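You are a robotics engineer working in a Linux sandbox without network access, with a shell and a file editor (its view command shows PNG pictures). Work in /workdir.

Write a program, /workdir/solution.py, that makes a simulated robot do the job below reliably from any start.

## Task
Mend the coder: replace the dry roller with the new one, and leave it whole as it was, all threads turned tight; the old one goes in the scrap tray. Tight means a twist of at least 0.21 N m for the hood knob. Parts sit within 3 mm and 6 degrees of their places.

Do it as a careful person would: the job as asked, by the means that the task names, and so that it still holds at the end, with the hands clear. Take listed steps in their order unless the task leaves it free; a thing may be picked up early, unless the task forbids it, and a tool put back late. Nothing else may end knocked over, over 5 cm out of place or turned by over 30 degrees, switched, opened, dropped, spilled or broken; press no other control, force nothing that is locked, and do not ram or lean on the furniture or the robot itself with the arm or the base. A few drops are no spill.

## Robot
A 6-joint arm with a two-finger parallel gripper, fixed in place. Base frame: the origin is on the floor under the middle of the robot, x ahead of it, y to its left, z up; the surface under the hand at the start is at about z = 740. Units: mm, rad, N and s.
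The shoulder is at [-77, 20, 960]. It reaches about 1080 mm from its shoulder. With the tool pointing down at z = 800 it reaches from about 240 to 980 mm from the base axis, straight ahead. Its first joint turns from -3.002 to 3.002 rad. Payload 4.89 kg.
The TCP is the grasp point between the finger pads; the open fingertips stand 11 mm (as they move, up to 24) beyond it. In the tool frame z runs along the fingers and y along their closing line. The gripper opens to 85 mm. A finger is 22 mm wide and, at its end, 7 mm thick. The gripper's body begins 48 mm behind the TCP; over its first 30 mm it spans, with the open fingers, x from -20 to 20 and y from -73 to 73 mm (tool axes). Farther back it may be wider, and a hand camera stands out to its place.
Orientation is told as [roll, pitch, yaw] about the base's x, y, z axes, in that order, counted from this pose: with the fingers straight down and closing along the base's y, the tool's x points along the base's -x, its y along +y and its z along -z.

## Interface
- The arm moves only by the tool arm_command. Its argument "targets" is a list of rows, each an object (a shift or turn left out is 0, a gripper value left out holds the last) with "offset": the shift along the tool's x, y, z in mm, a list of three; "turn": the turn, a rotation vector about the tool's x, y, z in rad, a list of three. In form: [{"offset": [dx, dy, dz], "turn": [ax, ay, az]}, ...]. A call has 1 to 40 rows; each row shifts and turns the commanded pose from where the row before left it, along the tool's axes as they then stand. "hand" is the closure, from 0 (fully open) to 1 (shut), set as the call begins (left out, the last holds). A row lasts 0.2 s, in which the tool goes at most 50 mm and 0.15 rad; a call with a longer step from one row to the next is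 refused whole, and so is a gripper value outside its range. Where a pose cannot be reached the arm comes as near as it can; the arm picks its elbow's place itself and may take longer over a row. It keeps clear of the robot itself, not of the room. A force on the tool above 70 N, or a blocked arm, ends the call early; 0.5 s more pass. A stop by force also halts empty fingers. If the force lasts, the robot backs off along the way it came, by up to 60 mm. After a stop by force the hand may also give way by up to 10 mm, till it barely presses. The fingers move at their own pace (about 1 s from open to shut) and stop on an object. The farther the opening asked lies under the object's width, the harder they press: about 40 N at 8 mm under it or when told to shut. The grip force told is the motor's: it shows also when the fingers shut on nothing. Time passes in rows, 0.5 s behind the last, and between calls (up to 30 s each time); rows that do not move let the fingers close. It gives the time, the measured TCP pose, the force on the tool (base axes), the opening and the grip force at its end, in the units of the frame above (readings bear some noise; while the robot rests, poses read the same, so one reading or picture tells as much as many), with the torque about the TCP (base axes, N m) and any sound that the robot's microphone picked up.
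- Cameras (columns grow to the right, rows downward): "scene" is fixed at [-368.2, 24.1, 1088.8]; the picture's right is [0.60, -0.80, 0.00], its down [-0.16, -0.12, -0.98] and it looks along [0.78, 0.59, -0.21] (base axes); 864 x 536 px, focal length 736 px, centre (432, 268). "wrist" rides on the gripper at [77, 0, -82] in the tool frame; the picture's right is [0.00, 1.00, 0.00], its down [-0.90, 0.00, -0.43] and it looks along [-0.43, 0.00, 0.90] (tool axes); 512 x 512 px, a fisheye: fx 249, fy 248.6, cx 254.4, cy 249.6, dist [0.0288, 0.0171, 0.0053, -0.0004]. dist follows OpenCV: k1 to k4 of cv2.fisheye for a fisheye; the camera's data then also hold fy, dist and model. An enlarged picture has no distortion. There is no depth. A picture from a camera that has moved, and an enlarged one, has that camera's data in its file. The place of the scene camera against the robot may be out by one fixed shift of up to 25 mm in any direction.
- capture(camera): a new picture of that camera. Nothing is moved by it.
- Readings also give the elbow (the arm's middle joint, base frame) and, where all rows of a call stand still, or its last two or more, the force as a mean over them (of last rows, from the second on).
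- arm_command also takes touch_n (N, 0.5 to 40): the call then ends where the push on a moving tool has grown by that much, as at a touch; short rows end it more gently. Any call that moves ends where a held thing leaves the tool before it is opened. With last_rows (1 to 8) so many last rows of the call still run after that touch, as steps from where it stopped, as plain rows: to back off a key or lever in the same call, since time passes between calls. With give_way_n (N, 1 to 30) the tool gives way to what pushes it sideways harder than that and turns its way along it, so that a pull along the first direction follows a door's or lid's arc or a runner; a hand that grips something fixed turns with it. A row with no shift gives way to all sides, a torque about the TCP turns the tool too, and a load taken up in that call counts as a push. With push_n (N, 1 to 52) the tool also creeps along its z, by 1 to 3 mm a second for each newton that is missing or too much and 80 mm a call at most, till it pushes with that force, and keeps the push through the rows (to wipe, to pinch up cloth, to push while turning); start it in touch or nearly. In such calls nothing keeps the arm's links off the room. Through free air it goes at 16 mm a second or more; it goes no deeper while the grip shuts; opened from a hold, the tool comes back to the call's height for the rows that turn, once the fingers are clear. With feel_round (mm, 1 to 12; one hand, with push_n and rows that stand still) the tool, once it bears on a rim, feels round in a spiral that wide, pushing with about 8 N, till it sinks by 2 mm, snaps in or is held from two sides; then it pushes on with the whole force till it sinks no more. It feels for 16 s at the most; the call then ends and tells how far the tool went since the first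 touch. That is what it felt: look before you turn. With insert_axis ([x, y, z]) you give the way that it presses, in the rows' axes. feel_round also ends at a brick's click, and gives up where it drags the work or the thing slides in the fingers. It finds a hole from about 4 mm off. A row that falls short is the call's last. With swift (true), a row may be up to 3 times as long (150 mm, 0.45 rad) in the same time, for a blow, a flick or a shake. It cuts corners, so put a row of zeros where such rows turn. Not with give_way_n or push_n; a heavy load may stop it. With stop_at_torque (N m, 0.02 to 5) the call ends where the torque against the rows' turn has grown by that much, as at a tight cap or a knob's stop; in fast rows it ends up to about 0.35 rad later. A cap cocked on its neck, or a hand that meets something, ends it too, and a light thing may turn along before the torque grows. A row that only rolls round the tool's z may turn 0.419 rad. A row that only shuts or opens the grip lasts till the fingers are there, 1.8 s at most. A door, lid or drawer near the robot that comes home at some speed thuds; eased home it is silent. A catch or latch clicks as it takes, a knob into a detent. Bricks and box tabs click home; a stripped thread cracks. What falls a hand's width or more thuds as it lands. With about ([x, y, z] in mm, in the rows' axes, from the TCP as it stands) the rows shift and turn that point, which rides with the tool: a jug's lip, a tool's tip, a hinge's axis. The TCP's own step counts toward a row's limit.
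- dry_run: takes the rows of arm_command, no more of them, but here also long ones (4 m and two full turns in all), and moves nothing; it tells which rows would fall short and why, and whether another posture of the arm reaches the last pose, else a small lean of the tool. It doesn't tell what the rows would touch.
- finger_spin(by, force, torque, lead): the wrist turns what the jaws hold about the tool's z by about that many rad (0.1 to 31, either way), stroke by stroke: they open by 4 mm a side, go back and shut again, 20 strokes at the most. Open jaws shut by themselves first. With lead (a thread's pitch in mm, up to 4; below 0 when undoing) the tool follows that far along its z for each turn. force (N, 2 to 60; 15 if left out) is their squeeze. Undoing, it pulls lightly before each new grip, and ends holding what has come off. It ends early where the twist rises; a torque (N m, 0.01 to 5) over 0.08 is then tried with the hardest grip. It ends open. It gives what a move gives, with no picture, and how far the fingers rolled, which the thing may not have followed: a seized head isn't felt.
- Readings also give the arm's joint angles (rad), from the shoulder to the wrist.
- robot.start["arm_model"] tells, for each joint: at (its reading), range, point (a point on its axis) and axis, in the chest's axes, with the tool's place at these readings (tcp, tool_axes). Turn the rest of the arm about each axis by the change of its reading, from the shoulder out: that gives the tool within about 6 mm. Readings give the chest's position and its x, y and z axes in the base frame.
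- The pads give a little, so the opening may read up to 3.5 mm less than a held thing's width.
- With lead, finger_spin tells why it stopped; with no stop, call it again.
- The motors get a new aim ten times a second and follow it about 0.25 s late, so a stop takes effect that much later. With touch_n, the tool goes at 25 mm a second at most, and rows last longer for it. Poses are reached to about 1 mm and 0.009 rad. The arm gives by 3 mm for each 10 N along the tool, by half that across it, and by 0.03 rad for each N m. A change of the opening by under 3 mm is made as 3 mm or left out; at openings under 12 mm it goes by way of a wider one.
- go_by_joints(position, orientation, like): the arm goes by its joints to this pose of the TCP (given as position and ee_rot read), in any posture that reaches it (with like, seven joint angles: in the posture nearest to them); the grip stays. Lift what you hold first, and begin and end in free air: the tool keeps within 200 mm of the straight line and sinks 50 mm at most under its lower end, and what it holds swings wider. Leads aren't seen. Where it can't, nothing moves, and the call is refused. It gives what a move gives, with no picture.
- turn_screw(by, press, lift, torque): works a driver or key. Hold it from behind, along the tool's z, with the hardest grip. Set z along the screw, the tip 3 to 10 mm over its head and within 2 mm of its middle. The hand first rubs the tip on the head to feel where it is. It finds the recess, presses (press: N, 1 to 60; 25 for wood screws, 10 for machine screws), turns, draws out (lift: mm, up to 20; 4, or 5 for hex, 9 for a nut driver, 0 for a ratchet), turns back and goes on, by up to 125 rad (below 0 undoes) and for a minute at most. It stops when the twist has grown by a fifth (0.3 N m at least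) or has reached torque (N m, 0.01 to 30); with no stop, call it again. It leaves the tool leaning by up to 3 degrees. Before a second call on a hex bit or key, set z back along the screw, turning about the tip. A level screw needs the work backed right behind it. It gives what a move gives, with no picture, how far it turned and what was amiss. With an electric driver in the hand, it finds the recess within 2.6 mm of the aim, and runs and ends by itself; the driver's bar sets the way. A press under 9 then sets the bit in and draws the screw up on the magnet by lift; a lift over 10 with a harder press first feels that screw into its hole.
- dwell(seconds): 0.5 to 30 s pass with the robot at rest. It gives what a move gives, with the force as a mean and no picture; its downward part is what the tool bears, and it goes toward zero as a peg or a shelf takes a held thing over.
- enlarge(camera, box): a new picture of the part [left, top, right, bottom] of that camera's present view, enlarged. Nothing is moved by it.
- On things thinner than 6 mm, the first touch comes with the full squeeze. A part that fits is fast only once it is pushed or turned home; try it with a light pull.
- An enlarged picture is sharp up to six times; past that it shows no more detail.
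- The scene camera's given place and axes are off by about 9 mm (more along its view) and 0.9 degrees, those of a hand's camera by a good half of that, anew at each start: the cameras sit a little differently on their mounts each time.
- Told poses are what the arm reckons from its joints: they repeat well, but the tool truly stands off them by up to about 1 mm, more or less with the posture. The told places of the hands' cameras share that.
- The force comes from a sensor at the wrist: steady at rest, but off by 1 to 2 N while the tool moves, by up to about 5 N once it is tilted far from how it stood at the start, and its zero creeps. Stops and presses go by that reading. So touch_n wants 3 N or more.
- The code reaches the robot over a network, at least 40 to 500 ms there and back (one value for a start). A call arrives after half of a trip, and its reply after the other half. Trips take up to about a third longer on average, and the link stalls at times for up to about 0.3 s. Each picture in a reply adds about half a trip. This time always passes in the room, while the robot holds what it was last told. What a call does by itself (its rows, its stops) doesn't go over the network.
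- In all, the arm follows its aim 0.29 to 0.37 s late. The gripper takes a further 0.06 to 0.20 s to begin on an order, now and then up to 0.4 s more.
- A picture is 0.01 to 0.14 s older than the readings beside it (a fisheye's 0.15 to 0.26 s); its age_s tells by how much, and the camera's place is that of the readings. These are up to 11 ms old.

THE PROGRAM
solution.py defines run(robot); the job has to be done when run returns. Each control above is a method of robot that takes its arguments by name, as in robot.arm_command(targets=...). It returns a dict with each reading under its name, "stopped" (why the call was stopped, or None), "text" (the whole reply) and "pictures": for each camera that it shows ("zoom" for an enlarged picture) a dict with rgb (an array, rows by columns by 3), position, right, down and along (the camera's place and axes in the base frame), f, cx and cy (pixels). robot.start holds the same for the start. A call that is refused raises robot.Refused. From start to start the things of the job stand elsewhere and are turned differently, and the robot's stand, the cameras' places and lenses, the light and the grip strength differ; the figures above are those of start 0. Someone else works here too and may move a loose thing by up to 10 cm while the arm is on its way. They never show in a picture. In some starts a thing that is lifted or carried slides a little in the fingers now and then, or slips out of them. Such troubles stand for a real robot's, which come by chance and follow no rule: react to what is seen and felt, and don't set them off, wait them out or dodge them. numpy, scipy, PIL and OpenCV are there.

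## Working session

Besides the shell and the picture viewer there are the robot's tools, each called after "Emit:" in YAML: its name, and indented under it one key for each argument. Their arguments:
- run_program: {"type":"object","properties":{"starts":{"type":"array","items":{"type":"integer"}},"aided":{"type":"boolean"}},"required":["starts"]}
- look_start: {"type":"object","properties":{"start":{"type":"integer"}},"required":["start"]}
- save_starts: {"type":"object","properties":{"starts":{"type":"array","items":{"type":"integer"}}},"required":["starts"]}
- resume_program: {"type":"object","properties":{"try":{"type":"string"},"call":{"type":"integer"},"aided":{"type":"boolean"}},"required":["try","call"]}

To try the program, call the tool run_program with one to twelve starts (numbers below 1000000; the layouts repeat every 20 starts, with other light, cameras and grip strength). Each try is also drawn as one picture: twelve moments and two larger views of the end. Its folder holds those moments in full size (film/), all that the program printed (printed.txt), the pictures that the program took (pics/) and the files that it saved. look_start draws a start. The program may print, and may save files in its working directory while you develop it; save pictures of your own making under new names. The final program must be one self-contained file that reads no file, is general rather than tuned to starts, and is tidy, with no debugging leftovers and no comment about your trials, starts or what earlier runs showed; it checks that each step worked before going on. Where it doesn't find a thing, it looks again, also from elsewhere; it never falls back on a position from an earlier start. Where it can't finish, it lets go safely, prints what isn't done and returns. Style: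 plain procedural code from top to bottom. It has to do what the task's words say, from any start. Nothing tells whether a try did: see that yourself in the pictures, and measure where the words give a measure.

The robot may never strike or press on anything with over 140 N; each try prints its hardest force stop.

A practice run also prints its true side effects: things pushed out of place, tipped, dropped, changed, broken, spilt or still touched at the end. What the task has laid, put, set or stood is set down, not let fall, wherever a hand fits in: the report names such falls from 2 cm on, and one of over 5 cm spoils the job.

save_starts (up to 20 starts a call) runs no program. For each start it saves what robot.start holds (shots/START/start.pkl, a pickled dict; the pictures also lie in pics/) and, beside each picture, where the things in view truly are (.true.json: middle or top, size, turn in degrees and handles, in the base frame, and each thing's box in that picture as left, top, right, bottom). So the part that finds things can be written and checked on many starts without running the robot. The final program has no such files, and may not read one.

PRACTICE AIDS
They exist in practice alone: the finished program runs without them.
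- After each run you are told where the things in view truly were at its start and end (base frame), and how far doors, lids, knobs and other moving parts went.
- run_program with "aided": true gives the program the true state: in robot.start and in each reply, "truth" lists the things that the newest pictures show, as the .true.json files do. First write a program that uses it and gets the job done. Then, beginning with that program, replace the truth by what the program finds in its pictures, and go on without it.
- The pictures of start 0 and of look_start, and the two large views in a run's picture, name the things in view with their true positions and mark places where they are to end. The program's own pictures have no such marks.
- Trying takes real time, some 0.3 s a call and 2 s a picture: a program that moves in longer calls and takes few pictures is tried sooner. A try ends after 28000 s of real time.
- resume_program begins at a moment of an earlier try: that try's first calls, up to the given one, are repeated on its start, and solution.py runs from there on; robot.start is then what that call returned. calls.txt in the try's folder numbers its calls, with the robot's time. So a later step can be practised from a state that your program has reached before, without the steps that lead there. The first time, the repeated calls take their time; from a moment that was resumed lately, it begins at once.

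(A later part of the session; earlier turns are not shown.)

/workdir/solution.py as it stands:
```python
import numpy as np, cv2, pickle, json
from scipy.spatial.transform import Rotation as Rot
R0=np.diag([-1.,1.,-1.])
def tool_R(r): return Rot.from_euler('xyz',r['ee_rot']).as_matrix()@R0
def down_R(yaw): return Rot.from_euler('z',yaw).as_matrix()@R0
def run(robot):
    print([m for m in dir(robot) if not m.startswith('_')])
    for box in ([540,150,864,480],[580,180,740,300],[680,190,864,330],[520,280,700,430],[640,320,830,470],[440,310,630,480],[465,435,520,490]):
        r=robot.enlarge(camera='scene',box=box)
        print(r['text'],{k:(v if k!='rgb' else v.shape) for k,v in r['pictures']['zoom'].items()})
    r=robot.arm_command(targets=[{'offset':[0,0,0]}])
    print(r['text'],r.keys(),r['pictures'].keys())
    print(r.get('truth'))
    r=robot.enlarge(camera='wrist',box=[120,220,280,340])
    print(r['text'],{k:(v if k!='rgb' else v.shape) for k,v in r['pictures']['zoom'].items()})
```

```bash
cd /workdir && ls -R runs/002_start3 && head -c 1500 runs/002_start3/printed.txt; cat runs/002_start3/calls.txt; ls runs pics
```

```text
runs/002_start3:
calls.txt
film
film.png
pics
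printed.txt
solution.py

runs/002_start3/film:
00_0s.png
01_0s.png
02_0s.png
03_0s.png
04_0s.png
05_0s.png
06_2s.png
07_2s.png
08_2s.png
09_2s.png
10_2s.png
11_2s.png

runs/002_start3/pics:
000_scene.json
000_scene.png
000_wrist.json
000_wrist.png
001_zoom.json
001_zoom.png
002_zoom.json
002_zoom.png
003_zoom.json
003_zoom.png
004_zoom.json
004_zoom.png
005_zoom.json
005_zoom.png
006_zoom.json
006_zoom.png
007_zoom.json
007_zoom.png
009_zoom.json
009_zoom.png
['Refused', 'start']
1.62 times; it has an f, cx and cy of its own {'position': array([ 229. , -961.7, 1181.3]), 'right': array([ 0.8964, -0.4432,  0.    ]), 'down': array([-0.1381, -0.2793, -0.9502]), 'along': array([ 0.4212,  0.8518, -0.3116]), 'f': 1196.0, 'cx': 162.3, 'cy': 191.7, 'age_s': 0.082, 'rgb': (536, 864, 3)}
4.47 times; it has an f, cx and cy of its own {'position': array([ 229. , -961.7, 1181.3]), 'right': array([ 0.8964, -0.4432,  0.    ]), 'down': array([-0.1381, -0.2793, -0.9502]), 'along': array([ 0.4212,  0.8518, -0.3116]), 'f': 3288.9, 'cx': -586.4, 'cy': 393.1, 'age_s': 0.069, 'rgb': (536, 864, 3)}
3.83 times; it has an f, cx and cy of its own {'position': array([ 229. , -961.7, 1181.3]), 'right': array([ 0.8964, -0.4432,  0.    ]), 'down': array([-0.1381, -0.2793, -0.9502]), 'along': array([ 0.4212,  0.8518, -0.3116]), 'f': 2819.1, 'cx': -789.9, 'cy': 298.6, 'age_s': 0.112, 'rgb': (536, 864, 3)}
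3.57 times; it has an f, cx and cy of its own {'position': array([ 229. , -961.7, 1181.3]), 'right': array([ 0.8964, -0.4432,  0.    ]), 'down': array([-0.1381, -0.2793, -0.9502]), 'along': array([ 0.4212,  0.8518, -0.3116]), 'f': 2631.1, 'cx': -204.1, 'cy': -42.9, 'age_s': 0.089, 'rgb': (536, 864, 3)}
3.57 times; it has an f, cx and cy of its own {'position': array([ 229. , -961.7, 1181.3]), 'right': array([ 0.8964, -0.4432,  0.    ]), 'down': array([-0.1381, -0.2793, -0.9502]), 'along': array([ 0.4212,  0.8518, -0.3116]), 'f': 2631.1, 'cx': -650.7, 'cy': -185.1 0.1 s enlarge
2 0.2 s enlarge
3 0.3 s enlarge
4 0.4 s enlarge
5 0.5 s enlarge
6 0.6 s enlarge
7 0.7 s enlarge
8 1.7 s arm_command
9 1.8 s enlarge
pics:

runs:
002_start3
```

```bash
cd /workdir && cat > mont.py <<'EOF'
import sys
from PIL import Image, ImageDraw
out,n,scale=sys.argv[1],int(sys.argv[2]),float(sys.argv[3])
ims=[Image.open(f).convert('RGB') for f in sys.argv[4:]]
ims=[i.resize((int(i.width*scale),int(i.height*scale)),Image.LANCZOS) for i in ims]
w=max(i.width for i in ims);h=max(i.height for i in ims)
M=Image.new('RGB',(w*n,h*((len(ims)+n-1)//n)))
for j,i in enumerate(ims):
    ImageDraw.Draw(i).text((3,3),sys.argv[4+j].replace('runs/','').replace('/pics',''),fill=(255,0,255))
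    M.paste(i,((j%n)*w,(j//n)*h))
M.save(out)
EOF
python3 mont.py w/a.png 2 1 runs/002_start3/pics/00[2-7]_zoom.png
```

```text
(no output)
```

View /workdir/w/a.png

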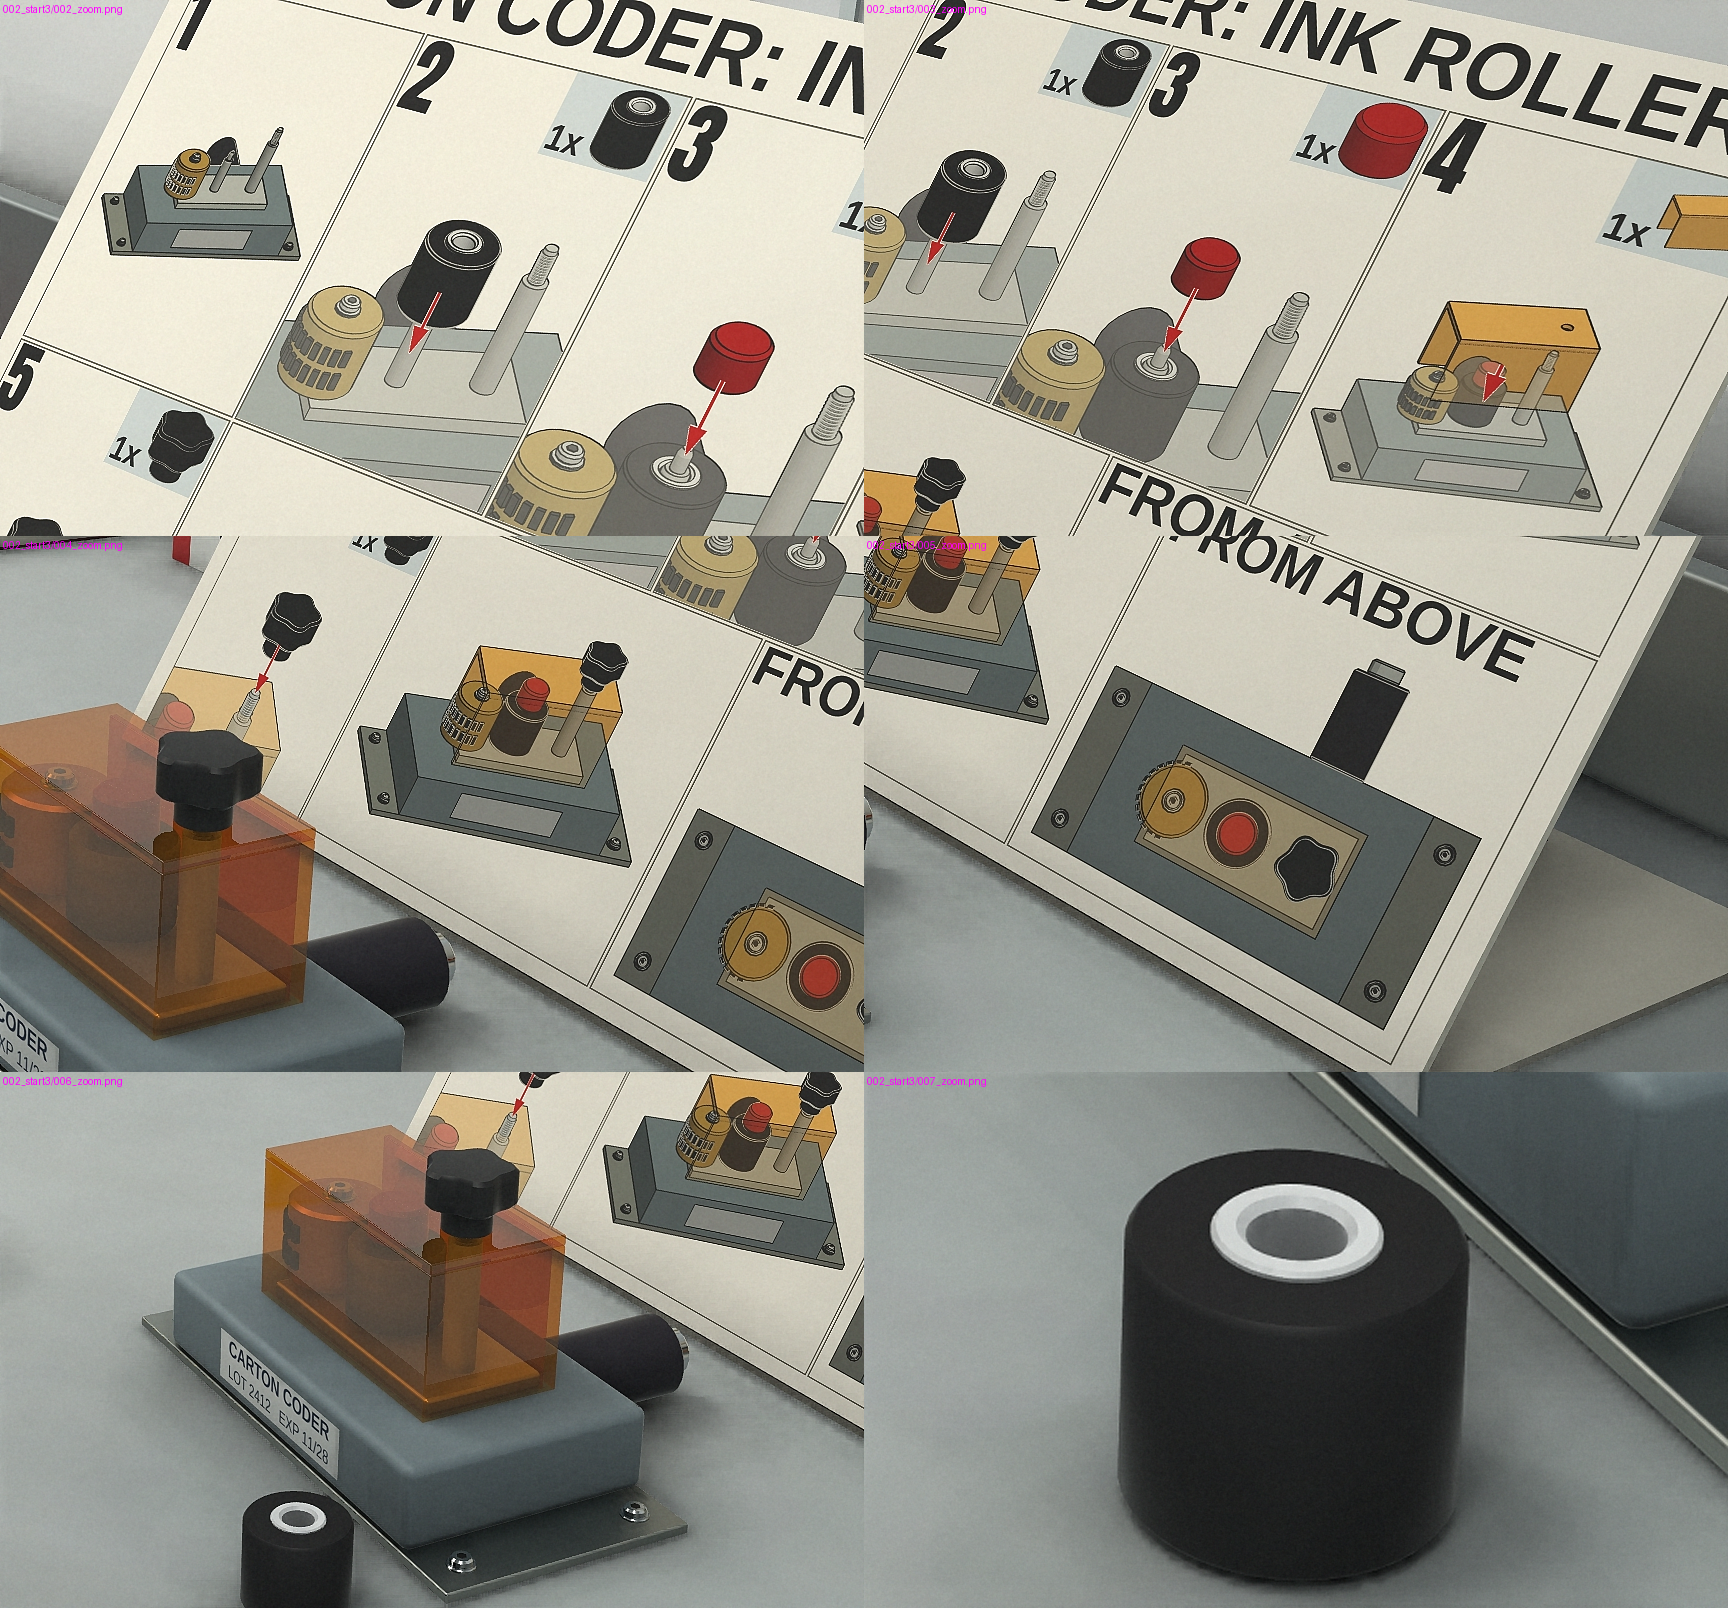

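```bash
cd /workdir && cat > lib0.py <<'EOF'
import numpy as np, cv2, pickle, json
from scipy.spatial.transform import Rotation as Rot
R0=np.diag([-1.,1.,-1.])
S={}
def tool_R(r): return Rot.from_euler('xyz',r['ee_rot']).as_matrix()@R0
def down_R(yaw): return Rot.from_euler('z',yaw).as_matrix()@R0
def call(name,**kw):
    r=getattr(S['robot'],name)(**kw)
    S['n']=S.get('n',0)+1
    if 'position' in r:
        S['r']=r
        extra=[l for l in r['text'].split('\n') if l.split(':')[0] not in ('time','position','ee_rot','ft_force','mean force','torque','gripper_width','grasp_force','joint angles','elbow','chest position','chest axes',"joints allow a turn about the tool's z of")]
        print(S['n'],name,{k:v for k,v in kw.items() if k!='targets'},'t',r['time'],r['position'],r['ee_rot'],'F',r.get('mean force',r['ft_force']),'T',r['torque'],'w',r['gripper_width'],r['grasp_force'],'j7',r['joint angles'][6],r['stopped'] or '',extra or '')
    return r
def pos(): return np.array(S['r']['position'],float)
def rot(): return tool_R(S['r'])
def rows_to(p,R,step=45,turn=0.14):
    p0,Ra=pos(),rot()
    rv=Rot.from_matrix(Ra.T@R).as_rotvec()
    n=int(max(1,np.ceil(np.linalg.norm(p-p0)/step),np.ceil(np.linalg.norm(rv)/turn)))
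    return [{'offset':((Ra@Rot.from_rotvec(rv*i/n).as_matrix()).T@(p-p0)/n).tolist(),'turn':(rv/n).tolist()} for i in range(n)]
def go(p,R=None,step=45,fine=0,**kw):
    p=np.array(p,float); R=rot() if R is None else R
    print('   goal',p.round(1))
    r=call('arm_command',targets=rows_to(p,R,step),**kw)
    for i in range(fine):
        r=call('arm_command',targets=rows_to(p,R,step))
    return r
def still(n=3,**kw): return call('arm_command',targets=[{'offset':[0,0,0]}]*n,**kw)
def hand(w,n=1): return still(n,hand=float(np.clip(1-w/85,0,1)))
def zoom(box,cam='wrist'): return call('enlarge',camera=cam,box=[int(b) for b in box])
def cap(cam='wrist'): return call('capture',camera=cam)
def proj(pic,P):
    d=np.array(P)-pic['position']; x,y,z=d@pic['right'],d@pic['down'],d@pic['along']
    if pic.get('model')=='fisheye':
        r=np.hypot(x,y); t=np.arctan2(r,z); k=pic['dist']; td=t*(1+k[0]*t**2+k[1]*t**4+k[2]*t**6+k[3]*t**8)
        return np.array([pic['cx']+pic['f']*td*x/r,pic['cy']+pic['fy']*td*y/r])
    return np.array([pic['cx']+pic['f']*x/z,pic['cy']+pic['f']*y/z])
def zoom_at(P,half,cam='wrist'):
    if cam=='scene': pic=S['robot'].start['pictures']['scene']
    else:
        R=rot(); pic=dict(S['robot'].start['pictures']['wrist']); pic.update(position=pos()+R@[77,0,-82],right=R@[0,1,0],down=R@[-.9025,0,-.4309],along=R@[-.4309,0,.9025])
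    u=proj(pic,P); return zoom([u[0]-half,u[1]-half,u[0]+half,u[1]+half],cam)
def truth(name,r=None):
    for t in (r or S['r'])['truth']:
        if t['name']==name and 'centre' in t: return t
EOF
cat > exp.py <<'EOF'
def run(robot):
    S['robot']=robot;S['r']=robot.start
    h=truth('amber hood'); yaw=np.radians(h['yaw']); c=np.array(h['centre']); c[2]=0
    U=np.array([np.cos(yaw),np.sin(yaw),0]);V=np.array([-U[1],U[0],0]);Z=np.array([0,0,1.])
    for ph in (np.pi,np.pi/2,0):
        R=down_R(yaw+ph)
        go(c+Z*930-R[:,0]*30,R,fine=1)
        cap(); zoom_at(c+Z*790,130)
    k=c+36*U
    R=down_R(yaw+np.pi/2)
    go(k+Z*910,R,fine=2,hand=0.35)
    zoom_at(k+Z*850,50)
    go(k+Z*866,R,fine=1)
    zoom_at(k+Z*850,70); zoom_at(k+Z*850,50,'scene')
    hand(25); still()
    zoom_at(k+Z*850,70); zoom_at(k+Z*850,50,'scene')
    r=call('finger_spin',by=-6.3,force=30,lead=-1.25)
    print(r['text'])
    zoom_at(k+Z*850,70); zoom_at(k+Z*850,50,'scene')
    print(cap('scene').get('truth'))
EOF
cat lib0.py exp.py > solution.py
```

```text
(no output)
```

Emit:
run_program:
  starts: [3]
  aided: true

```text
start 3: the program ran to its end; ended at 63 s after 28 calls; force stops 0; side effects: none; picture: runs/003_start3/film.png
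truly, at the start (base frame, mm): new roller middle [576.0, -418.0, 756.0], turned 55.0 degrees; amber hood middle [670.0, -334.0, 806.0], turned -90.0 degrees; hood knob middle [670.0, -370.0, 848.0], turned -90.0 degrees; scrap tray top [515.0, -85.0, 744.0], turned -78.0 degrees; scrap tray middle [515.0, -85.0, 755.0], turned -78.0 degrees
truly, at the end (base frame, mm): new roller middle [576.0, -418.0, 756.0], turned 55.0 degrees; amber hood middle [670.0, -334.0, 806.0], turned -90.0 degrees; hood knob middle [670.0, -370.0, 849.0], turned -89.0 degrees; scrap tray top [515.0, -85.0, 744.0], turned -78.0 degrees; leaflet middle [911.0, -330.0, 873.0], turned -87.0 degrees; scrap tray middle [515.0, -85.0, 755.0], turned -78.0 degrees
, -0.01] w 85.2 0.1 j7 0.845  
   goal [ 670. -370.  910.]
13 arm_command {'hand': 0.35} t 15.8 [670.7, -370.0, 909.5] [-0.002, -0.004, 0.0] F [-0.1, 0.2, 0.0] T [-0.04, -0.02, 0.01] w 55.2 0.0 j7 -0.735  
14 arm_command {} t 16.7 [669.6, -369.3, 910.0] [0.004, 0.005, 0.0] F [-0.1, 0.4, -0.2] T [-0.05, -0.03, 0.01] w 55.2 0.1 j7 -0.733  
15 arm_command {} t 17.6 [670.0, -370.8, 910.0] [0.0, -0.003, -0.001] F [0.3, 0.2, -0.3] T [-0.03, 0.03, 0.02] w 55.2 0.1 j7 -0.735  
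   goal [ 670. -370.  866.]
17 arm_command {} t 18.6 [669.9, -369.5, 865.7] [0.0, -0.001, 0.0] F [0.3, 0.0, 0.4] T [0.01, 0.01, 0.01] w 55.2 0.1 j7 -0.733  
18 arm_command {} t 19.5 [669.7, -369.5, 865.9] [0.0, -0.003, -0.001] F [0.1, -0.1, 0.3] T [0.02, -0.01, 0.0] w 55.2 0.2 j7 -0.733  
21 arm_command {'hand': 0.7058823529411764} t 21.9 [670.0, -370.4, 866.0] [0.0, 0.002, -0.002] F [0.18, -0.26, 0.22] T [0.0, 0.06, 0.03] w 32.4 35.5 j7 -0.733  
22 arm_command {} t 23.2 [670.0, -370.4, 866.0] [0.0, 0.002, -0.002] F [0.17, 0.03, 0.18] T [-0.03, 0.02, 0.02] w 32.4 36.2 j7 -0.733  
25 finger_spin {'by': -6.3, 'force': 30, 'lead': -1.25} t 62.9 [670.8, -370.2, 867.7] [-0.007, -0.003, 0.017] F [0.05, 0.43, 0.24] T [-0.04, 0.0, -0.02] w 48.4 0.1 j7 -0.75  ['fingers rolled: -6.301', 'strokes: 4']
time: 62.9
position: [670.8, -370.2, 867.7]
ee_rot: [-0.007, -0.003, 0.017]
ft_force: [0.1, 0.4, 0.2]
mean force: [0.05, 0.43, 0.24]
torque: [-0.04, 0.0, -0.02]
gripper_width: 48.4
grasp_force: 0.1
joint angles: [-0.733, 0.649, 0.0, 1.426, 2.082, 1.574, -0.75]
elbow: [255.9, -167.1, 1299.2]
chest position: [-0.1, -0.1, 960.0]
chest axes: [[1.0, 0.0, 0.0], [0.0, 1.0, 0.0], [0.0, 0.0, 1.0]]
fingers rolled: -6.301
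strokes: 4
[{'name': 'new roller', 'centre': [576.0, -418.0, 756.0], 'size': [36.0, 36.0, 32.0], 'yaw': 55.0, 'tilt': 0, 'foot_top_z': [740.0, 772.0]}, {'name': 'amber hood', 'centre': [670.0, -334.0, 806.0], 'size': [112.0, 56.0, 60.0], 'yaw': -90.0, 'tilt': 0, 'foot_top_z': [776.0, 836.0]}, {'name': 'hood knob', 'centre': [670.0, -370.0, 849.0], 'size': [33.0, 33.0, 24.0], 'yaw': -89.0, 'tilt': 0, 'foot_top_z': [837.0, 861.0]}, {'name': 'scrap tray', 'top': [515.0, -85.0, 744.0], 'size': [120.0, 90.0], 'yaw': -78.0}, {'name': 'leaflet', 'centre': [911.0, -330.0, 873.0], 'size': [420.0, 193.0, 265.0], 'yaw': -87.0, 'tilt': 0, 'foot_top_z': [740.0, 1005.0]}, {'name': 'scrap tray', 'centre': [515.0, -85.0, 755.0], 'size': [130.0, 100.0, 30.0], 'yaw': -78.0, 'tilt': 0, 'foot_top_z': [740.0, 770.0]}]
```

```bash
cd /workdir && head -22 runs/003_start3/printed.txt; ls runs/003_start3/pics/*.png; cd runs/003_start3/pics; python3 ../../../mont.py /workdir/w/a.png 3 1 003_wrist.png 007_wrist.png 011_wrist.png 004_zoom.png 008_zoom.png 012_zoom.png 016_zoom.png 019_zoom.png 023_zoom.png;  python3 ../../../mont.py /workdir/w/b.png 2 1 020_zoom.png 027_zoom.png
```

```text
   goal [ 670. -304.  930.]
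1 arm_command {} t 3.1 [670.1, -303.3, 929.9] [0.0, 0.002, 1.571] F [0.3, 0.6, 0.0] T [-0.12, 0.03, 0.0] w 85.2 0.0 j7 -2.231  
2 arm_command {} t 4.0 [669.6, -304.2, 930.1] [-0.002, 0.004, 1.569] F [0.4, 0.5, 0.1] T [-0.1, 0.07, 0.01] w 85.2 0.1 j7 -2.231  
   goal [ 700. -334.  930.]
5 arm_command {} t 7.3 [700.0, -334.1, 930.0] [0.007, 0.0, 0.005] F [0.1, 0.6, -0.2] T [-0.07, 0.0, 0.01] w 85.2 0.1 j7 -0.674  
6 arm_command {} t 8.2 [700.0, -334.1, 930.1] [0.0, 0.003, -0.003] F [-0.2, 0.4, -0.1] T [-0.07, -0.02, 0.0] w 85.2 0.1 j7 -0.663  
   goal [ 670. -364.  930.]
9 arm_command {} t 11.6 [670.0, -364.1, 930.1] [0.002, 0.004, -1.571] F [0.1, 0.2, 0.2] T [-0.03, 0.02, -0.01] w 85.2 0.1 j7 0.841  
10 arm_command {} t 12.5 [670.0, -363.9, 930.1] [-0.003, -0.005, -1.57] F [0.0, 0.6, -0.3] T [-0.08, 0.01, -0.01] w 85.2 0.1 j7 0.845  
   goal [ 670. -370.  910.]
13 arm_command {'hand': 0.35} t 15.8 [670.7, -370.0, 909.5] [-0.002, -0.004, 0.0] F [-0.1, 0.2, 0.0] T [-0.04, -0.02, 0.01] w 55.2 0.0 j7 -0.735  
14 arm_command {} t 16.7 [669.6, -369.3, 910.0] [0.004, 0.005, 0.0] F [-0.1, 0.4, -0.2] T [-0.05, -0.03, 0.01] w 55.2 0.1 j7 -0.733  
15 arm_command {} t 17.6 [670.0, -370.8, 910.0] [0.0, -0.003, -0.001] F [0.3, 0.2, -0.3] T [-0.03, 0.03, 0.02] w 55.2 0.1 j7 -0.735  
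   goal [ 670. -370.  866.]
17 arm_command {} t 18.6 [669.9, -369.5, 865.7] [0.0, -0.001, 0.0] F [0.3, 0.0, 0.4] T [0.01, 0.01, 0.01] w 55.2 0.1 j7 -0.733  
18 arm_command {} t 19.5 [669.7, -369.5, 865.9] [0.0, -0.003, -0.001] F [0.1, -0.1, 0.3] T [0.02, -0.01, 0.0] w 55.2 0.2 j7 -0.733  
21 arm_command {'hand': 0.7058823529411764} t 21.9 [670.0, -370.4, 866.0] [0.0, 0.002, -0.002] F [0.18, -0.26, 0.22] T [0.0, 0.06, 0.03] w 32.4 35.5 j7 -0.733  
22 arm_command {} t 23.2 [670.0, -370.4, 866.0] [0.0, 0.002, -0.002] F [0.17, 0.03, 0.18] T [-0.03, 0.02, 0.02] w 32.4 36.2 j7 -0.733  
25 finger_spin {'by': -6.3, 'force': 30, 'lead': -1.25} t 62.9 [670.8, -370.2, 867.7] [-0.007, -0.003, 0.017] F [0.05, 0.43, 0.24] T [-0.04, 0.0, -0.02] w 48.4 0.1 j7 -0.75  ['fingers rolled: -6.301', 'strokes: 4']
time: 62.9
position: [670.8, -370.2, 867.7]
ee_rot: [-0.007, -0.003, 0.017]
runs/003_start3/pics/000_scene.png
runs/003_start3/pics/000_wrist.png
runs/003_start3/pics/003_wrist.png
runs/003_start3/pics/004_zoom.png
runs/003_start3/pics/008_wrist.png
runs/003_start3/pics/009_zoom.png
runs/003_start3/pics/013_wrist.png
runs/003_start3/pics/014_zoom.png
runs/003_start3/pics/019_zoom.png
runs/003_start3/pics/022_zoom.png
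runs/003_start3/pics/023_zoom.png
runs/003_start3/pics/027_zoom.png
runs/003_start3/pics/028_zoom.png
runs/003_start3/pics/031_zoom.png
runs/003_start3/pics/032_zoom.png
runs/003_start3/pics/033_scene.pngTraceback (most recent call last):
  File "/workdir/runs/003_start3/pics/../../../mont.py", line 4, in <module>
    ims=[Image.open(f).convert('RGB') for f in sys.argv[4:]]
         ~~~~~~~~~~^^^
    fp = builtins.open(filename, "rb")
FileNotFoundError: [Errno 2] No such file or directory: '007_wrist.png'
Traceback (most recent call last):
  File "/workdir/runs/003_start3/pics/../../../mont.py", line 4, in <module>
    ims=[Image.open(f).convert('RGB') for f in sys.argv[4:]]
         ~~~~~~~~~~^^^
FileNotFoundError: [Errno 2] No such file or directory: '020_zoom.png'
```

View /workdir/w/a.png

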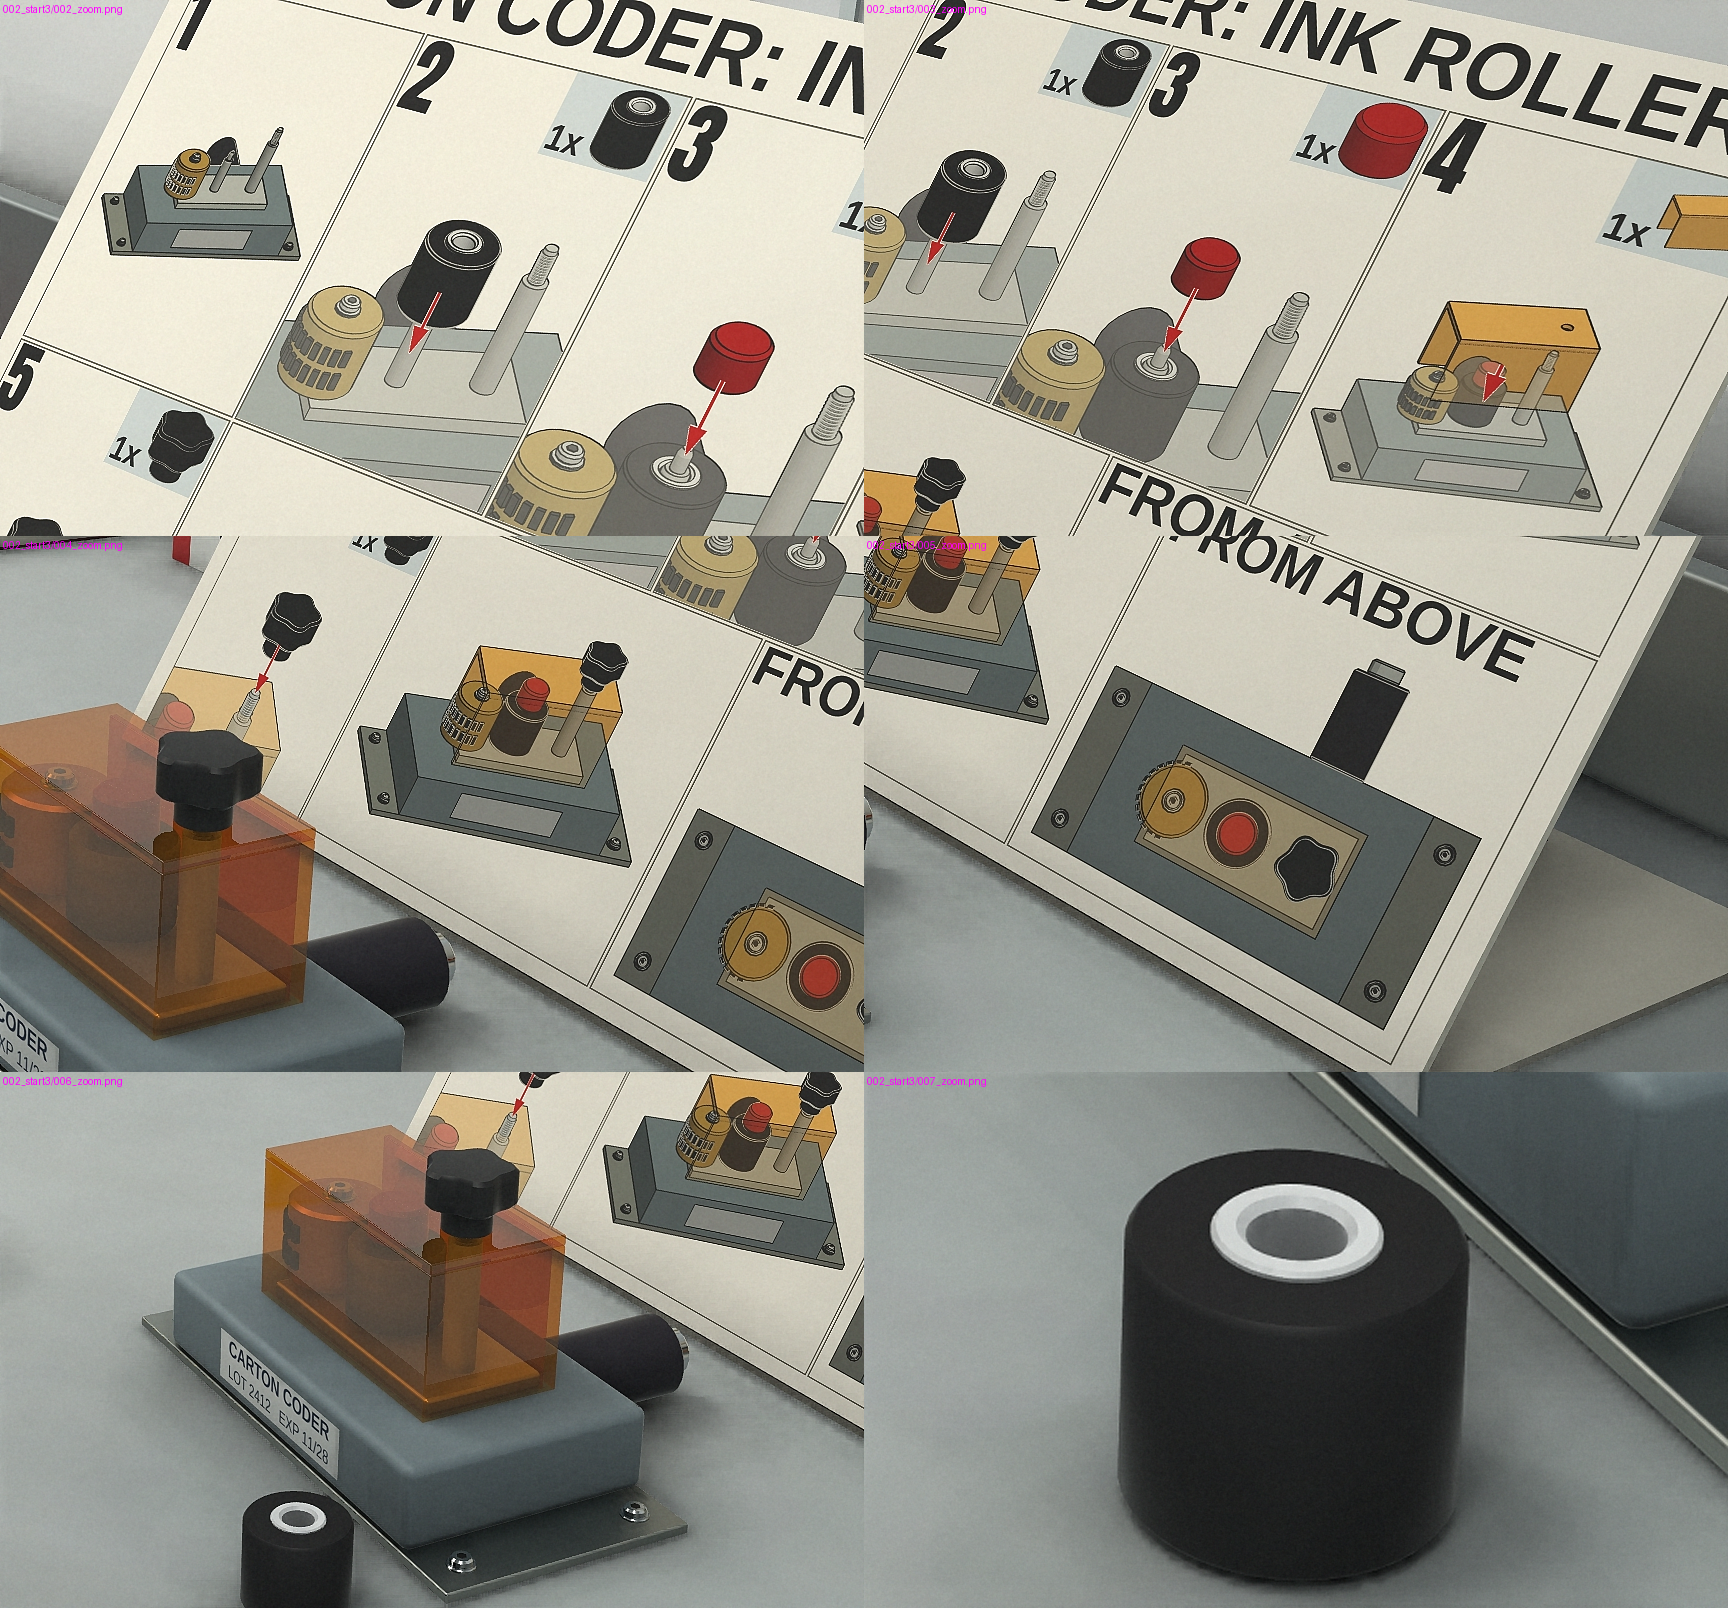

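View /workdir/w/b.png

```text
The path /workdir/w/b.png does not exist. Please provide a valid path.
```

```bash
cd /workdir/runs/003_start3/pics; python3 ../../../mont.py /workdir/w/a.png 3 1 003_wrist.png 008_wrist.png 013_wrist.png 004_zoom.png 009_zoom.png 014_zoom.png 019_zoom.png 022_zoom.png 027_zoom.png; head -12 ../calls.txt
```

```text
1 3.1 s arm_command
2 4.0 s arm_command
3 4.1 s capture
4 4.2 s enlarge
5 7.3 s arm_command
6 8.2 s arm_command
7 8.3 s capture
8 8.4 s enlarge
9 11.6 s arm_command
10 12.5 s arm_command
11 12.5 s capture
12 12.6 s enlarge
```

View /workdir/w/a.png

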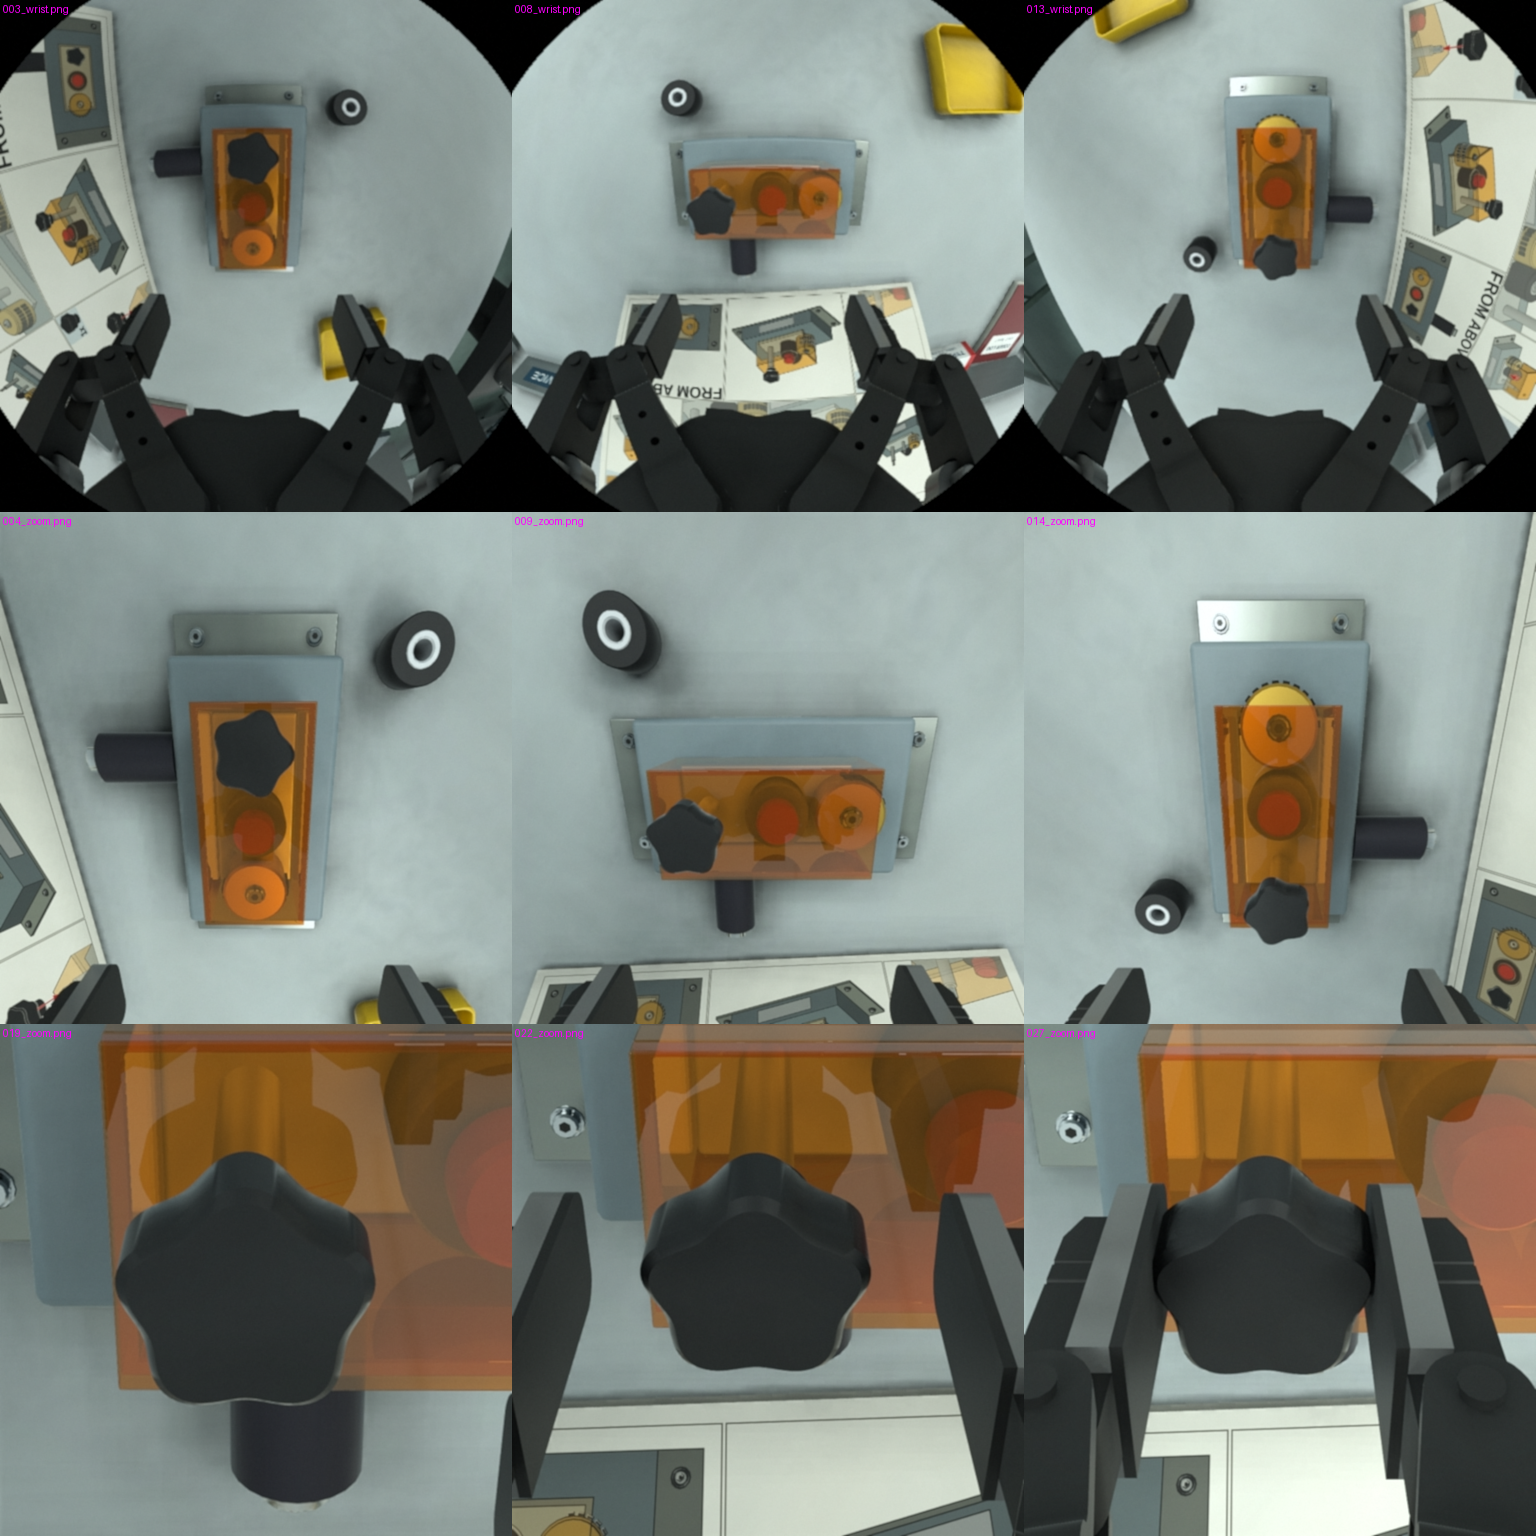

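```bash
cd /workdir && cat > exp.py <<'EOF'
def run(robot):
    S['robot']=robot;S['r']=robot.start;S['n']=25
    robot.start['pictures']=pickle.loads(PK)
    yaw=np.radians(-90); c=np.array([670,-334,0.])
    U=np.array([np.cos(yaw),np.sin(yaw),0]);V=np.array([-U[1],U[0],0]);Z=np.array([0,0,1.])
    k=c+36*U
    R=down_R(yaw+np.pi/2)
    for i in range(4):
        r=call('finger_spin',by=-25,force=30,lead=-1.25)
        if r['gripper_width']<40: break
    print(r['text'])
    zoom_at(k+Z*855,50,'scene')
    go(k+Z*910,R)
    zoom_at(k+Z*865,50,'scene'); zoom_at(k+Z*890,90)
    print(S['r'].get('truth'))
    p=c-130*V-20*U
    go(p+Z*910,R); go(p+Z*775,R); go(p+Z*750,R,touch_n=4); still()
    hand(55); zoom_at(p+Z*750,50,'scene'); go(p+Z*930,R)
    print(cap('scene').get('truth'))
    for ph in (np.pi/2,np.pi):
        R=down_R(yaw+ph)
        go(k+Z*890,R,hand=0); zoom_at(k+Z*840,60)
    zoom_at(k+Z*840,40,'scene')
EOF
python3 - <<'EOF'
import pickle
s=pickle.load(open('/workdir/shots/3/start.pkl','rb'))['pictures']
d={c:{k:(v.tolist() if hasattr(v,'tolist') else v) for k,v in p.items() if k!='rgb'} for c,p in s.items()}
open('/workdir/pk3.py','w').write('PICS={c:{k:(np.array(v) if isinstance(v,list) else v) for k,v in p.items()} for c,p in %r.items()}\n'%d)
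EOF
sed -i "s/pickle.loads(PK)/PICS/" exp.py
cat lib0.py pk3.py exp.py > solution.py
```

```text
(no output)
```

Emit:
resume_program:
  try: "003_start3"
  call: 25
  aided: true

```text
start 3: the program ran to its end; ended at 254 s after 20 calls; force stops 0; side effects: none; picture: runs/004_start3/film.png
truly, at the start (base frame, mm): new roller middle [576.0, -418.0, 756.0], turned 55.0 degrees; amber hood middle [670.0, -334.0, 806.0], turned -90.0 degrees; hood knob middle [670.0, -370.0, 848.0], turned -90.0 degrees; scrap tray top [515.0, -85.0, 744.0], turned -78.0 degrees; scrap tray middle [515.0, -85.0, 755.0], turned -78.0 degrees
truly, at the end (base frame, mm): new roller middle [576.0, -418.0, 756.0], turned 55.0 degrees; amber hood middle [670.0, -334.0, 806.0], turned -90.0 degrees; hood knob middle [540.0, -316.0, 752.0], turned -90.0 degrees; scrap tray top [515.0, -85.0, 744.0], turned -78.0 degrees; leaflet middle [911.0, -330.0, 873.0], turned -87.0 degrees; scrap tray middle [515.0, -85.0, 755.0], turned -78.0 degrees
0, 755.0], 'size': [130.0, 100.0, 30.0], 'yaw': -78.0, 'tilt': 0, 'foot_top_z': [740.0, 770.0]}]
   goal [ 540. -314.  910.]
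33 arm_command {} t 241.9 [540.6, -313.1, 910.4] [0.004, 0.002, -0.003] F [0.5, 0.2, 0.5] T [-0.01, 0.08, -0.02] w 32.4 36.7 j7 -0.812  
   goal [ 540. -314.  775.]
34 arm_command {} t 243.4 [540.3, -315.3, 775.2] [-0.007, 0.0, -0.002] F [0.6, 0.6, 0.3] T [-0.09, 0.08, 0.01] w 32.4 36.4 j7 -0.812  
   goal [ 540. -314.  750.]
35 arm_command {'touch_n': 4} t 244.4 [540.4, -315.2, 775.2] [-0.007, 0.0, -0.002] F [0.5, 0.3, 1.0] T [-0.07, 0.05, 0.02] w 32.4 36.7 j7 -0.812 stopped in row 1: the force on the tool changed by as much as was asked; the commanded pose now lies on the row's line, as far along as the tool got ["stopped in row 1: the force on the tool changed by as much as was asked; the commanded pose now lies on the row's line, as far along as the tool got"]
36 arm_command {} t 245.7 [540.4, -315.2, 775.2] [-0.007, 0.0, -0.002] F [0.38, 0.44, 0.76] T [-0.06, 0.04, 0.01] w 32.4 36.4 j7 -0.812  
37 arm_command {'hand': 0.3529411764705882} t 247.2 [540.4, -315.2, 775.1] [-0.007, 0.0, -0.002] F [0.41, 0.57, 0.56] T [-0.08, 0.04, 0.01] w 55.2 0.0 j7 -0.812  
   goal [ 540. -314.  930.]
39 arm_command {} t 248.8 [539.8, -314.3, 929.4] [0.0, 0.0, -0.002] F [0.4, 0.1, 0.1] T [-0.03, 0.07, -0.04] w 55.2 0.0 j7 -0.813  
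[{'name': 'new roller', 'centre': [576.0, -418.0, 756.0], 'size': [36.0, 36.0, 32.0], 'yaw': 55.0, 'tilt': 0, 'foot_top_z': [740.0, 772.0]}, {'name': 'amber hood', 'centre': [670.0, -334.0, 806.0], 'size': [112.0, 56.0, 60.0], 'yaw': -90.0, 'tilt': 0, 'foot_top_z': [776.0, 836.0]}, {'name': 'hood knob', 'centre': [540.0, -316.0, 752.0], 'size': [33.0, 33.0, 24.0], 'yaw': -90.0, 'tilt': 0, 'foot_top_z': [740.0, 764.0]}, {'name': 'scrap tray', 'top': [515.0, -85.0, 744.0], 'size': [120.0, 90.0], 'yaw': -78.0}, {'name': 'scrap tray', 'centre': [515.0, -85.0, 755.0], 'size': [130.0, 100.0, 30.0], 'yaw': -78.0, 'tilt': 0, 'foot_top_z': [740.0, 770.0]}, {'name': 'leaflet', 'centre': [911.0, -330.0, 873.0], 'size': [420.0, 193.0, 265.0], 'yaw': -87.0, 'tilt': 0, 'foot_top_z': [740.0, 1005.0]}]
   goal [ 670. -370.  890.]
41 arm_command {'hand': 0} t 250.4 [670.3, -369.6, 889.8] [0.001, 0.003, 0.007] F [0.3, 0.3, 0.5] T [-0.08, 0.04, -0.02] w 85.2 0.0 j7 -0.74  
   goal [ 670. -370.  890.]
43 arm_command {'hand': 0} t 253.7 [670.2, -369.7, 890.0] [0.002, 0.0, 1.571] F [0.3, 0.3, 0.1] T [-0.06, 0.04, -0.02] w 85.2 0.0 j7 -2.304
```

```bash
cd /workdir/runs/004_start3; grep -v "^\[{" printed.txt | head -24 | cut -c1-400; ls pics/*.png; python3 ../../mont.py /workdir/w/a.png 3 0.75 $(ls pics/*zoom.png | tail -7)
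```

```text
26 finger_spin {'by': -25, 'force': 30, 'lead': -1.25} t 134.3 [669.6, -370.0, 872.4] [-0.014, 0.0, 1.929] F [-0.24, -0.15, 0.3] T [0.02, -0.05, 0.0] w 48.4 0.0 j7 -2.669  ['fingers rolled: -14.486', 'strokes: 6']
27 finger_spin {'by': -25, 'force': 30, 'lead': -1.25} t 202.5 [670.1, -370.5, 876.8] [-0.002, -0.005, 1.928] F [0.3, 0.02, 0.42] T [0.01, 0.02, 0.0] w 49.2 0.1 j7 -2.665  ['fingers rolled: -12.566', 'strokes: 5']
28 finger_spin {'by': -25, 'force': 30, 'lead': -1.25} t 236.5 [670.2, -370.1, 883.5] [0.007, -0.005, 1.923] F [0.2, -0.4, -0.4] T [0.06, 0.03, -0.01] w 32.4 36.8 j7 -2.656 it has come off its thread and is still held ['fingers rolled: -6.283', 'strokes: 3', 'stopped: it has come off its thread and is still held']
time: 236.5
position: [670.2, -370.1, 883.5]
ee_rot: [0.007, -0.005, 1.923]
ft_force: [0.2, -0.4, -0.4]
torque: [0.06, 0.03, -0.01]
gripper_width: 32.4
grasp_force: 36.8
joint angles: [-0.733, 0.637, 0.0, 1.398, 2.026, 1.574, -2.656]
elbow: [253.2, -163.9, 1301.9]
chest position: [-0.1, -0.1, 960.0]
chest axes: [[1.0, 0.0, 0.0], [0.0, 1.0, 0.0], [0.0, 0.0, 1.0]]
fingers rolled: -6.283
strokes: 3
stopped: it has come off its thread and is still held
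   goal [ 670. -370.  910.]
30 arm_command {} t 240.1 [669.7, -370.0, 909.5] [0.0, 0.0, 0.005] F [0.6, -0.1, -0.4] T [0.02, 0.06, 0.02] w 32.4 37.6 j7 -0.738  
   goal [ 540. -314.  910.]
33 arm_command {} t 241.9 [540.6, -313.1, 910.4] [0.004, 0.002, -0.003] F [0.5, 0.2, 0.5] T [-0.01, 0.08, -0.02] w 32.4 36.7 j7 -0.812  
   goal [ 540. -314.  775.]
34 arm_command {} t 243.4 [540.3, -315.3, 775.2] [-0.007, 0.0, -0.002] F [0.6, 0.6, 0.3] T [-0.09, 0.08, 0.01] w 32.4 36.4 j7 -0.812  
   goal [ 540. -314.  750.]
pics/038_zoom.png
pics/040_zoom.png
pics/041_zoom.png
pics/047_zoom.png
pics/049_scene.png
pics/051_zoom.png
pics/053_zoom.png
pics/054_zoom.png
```

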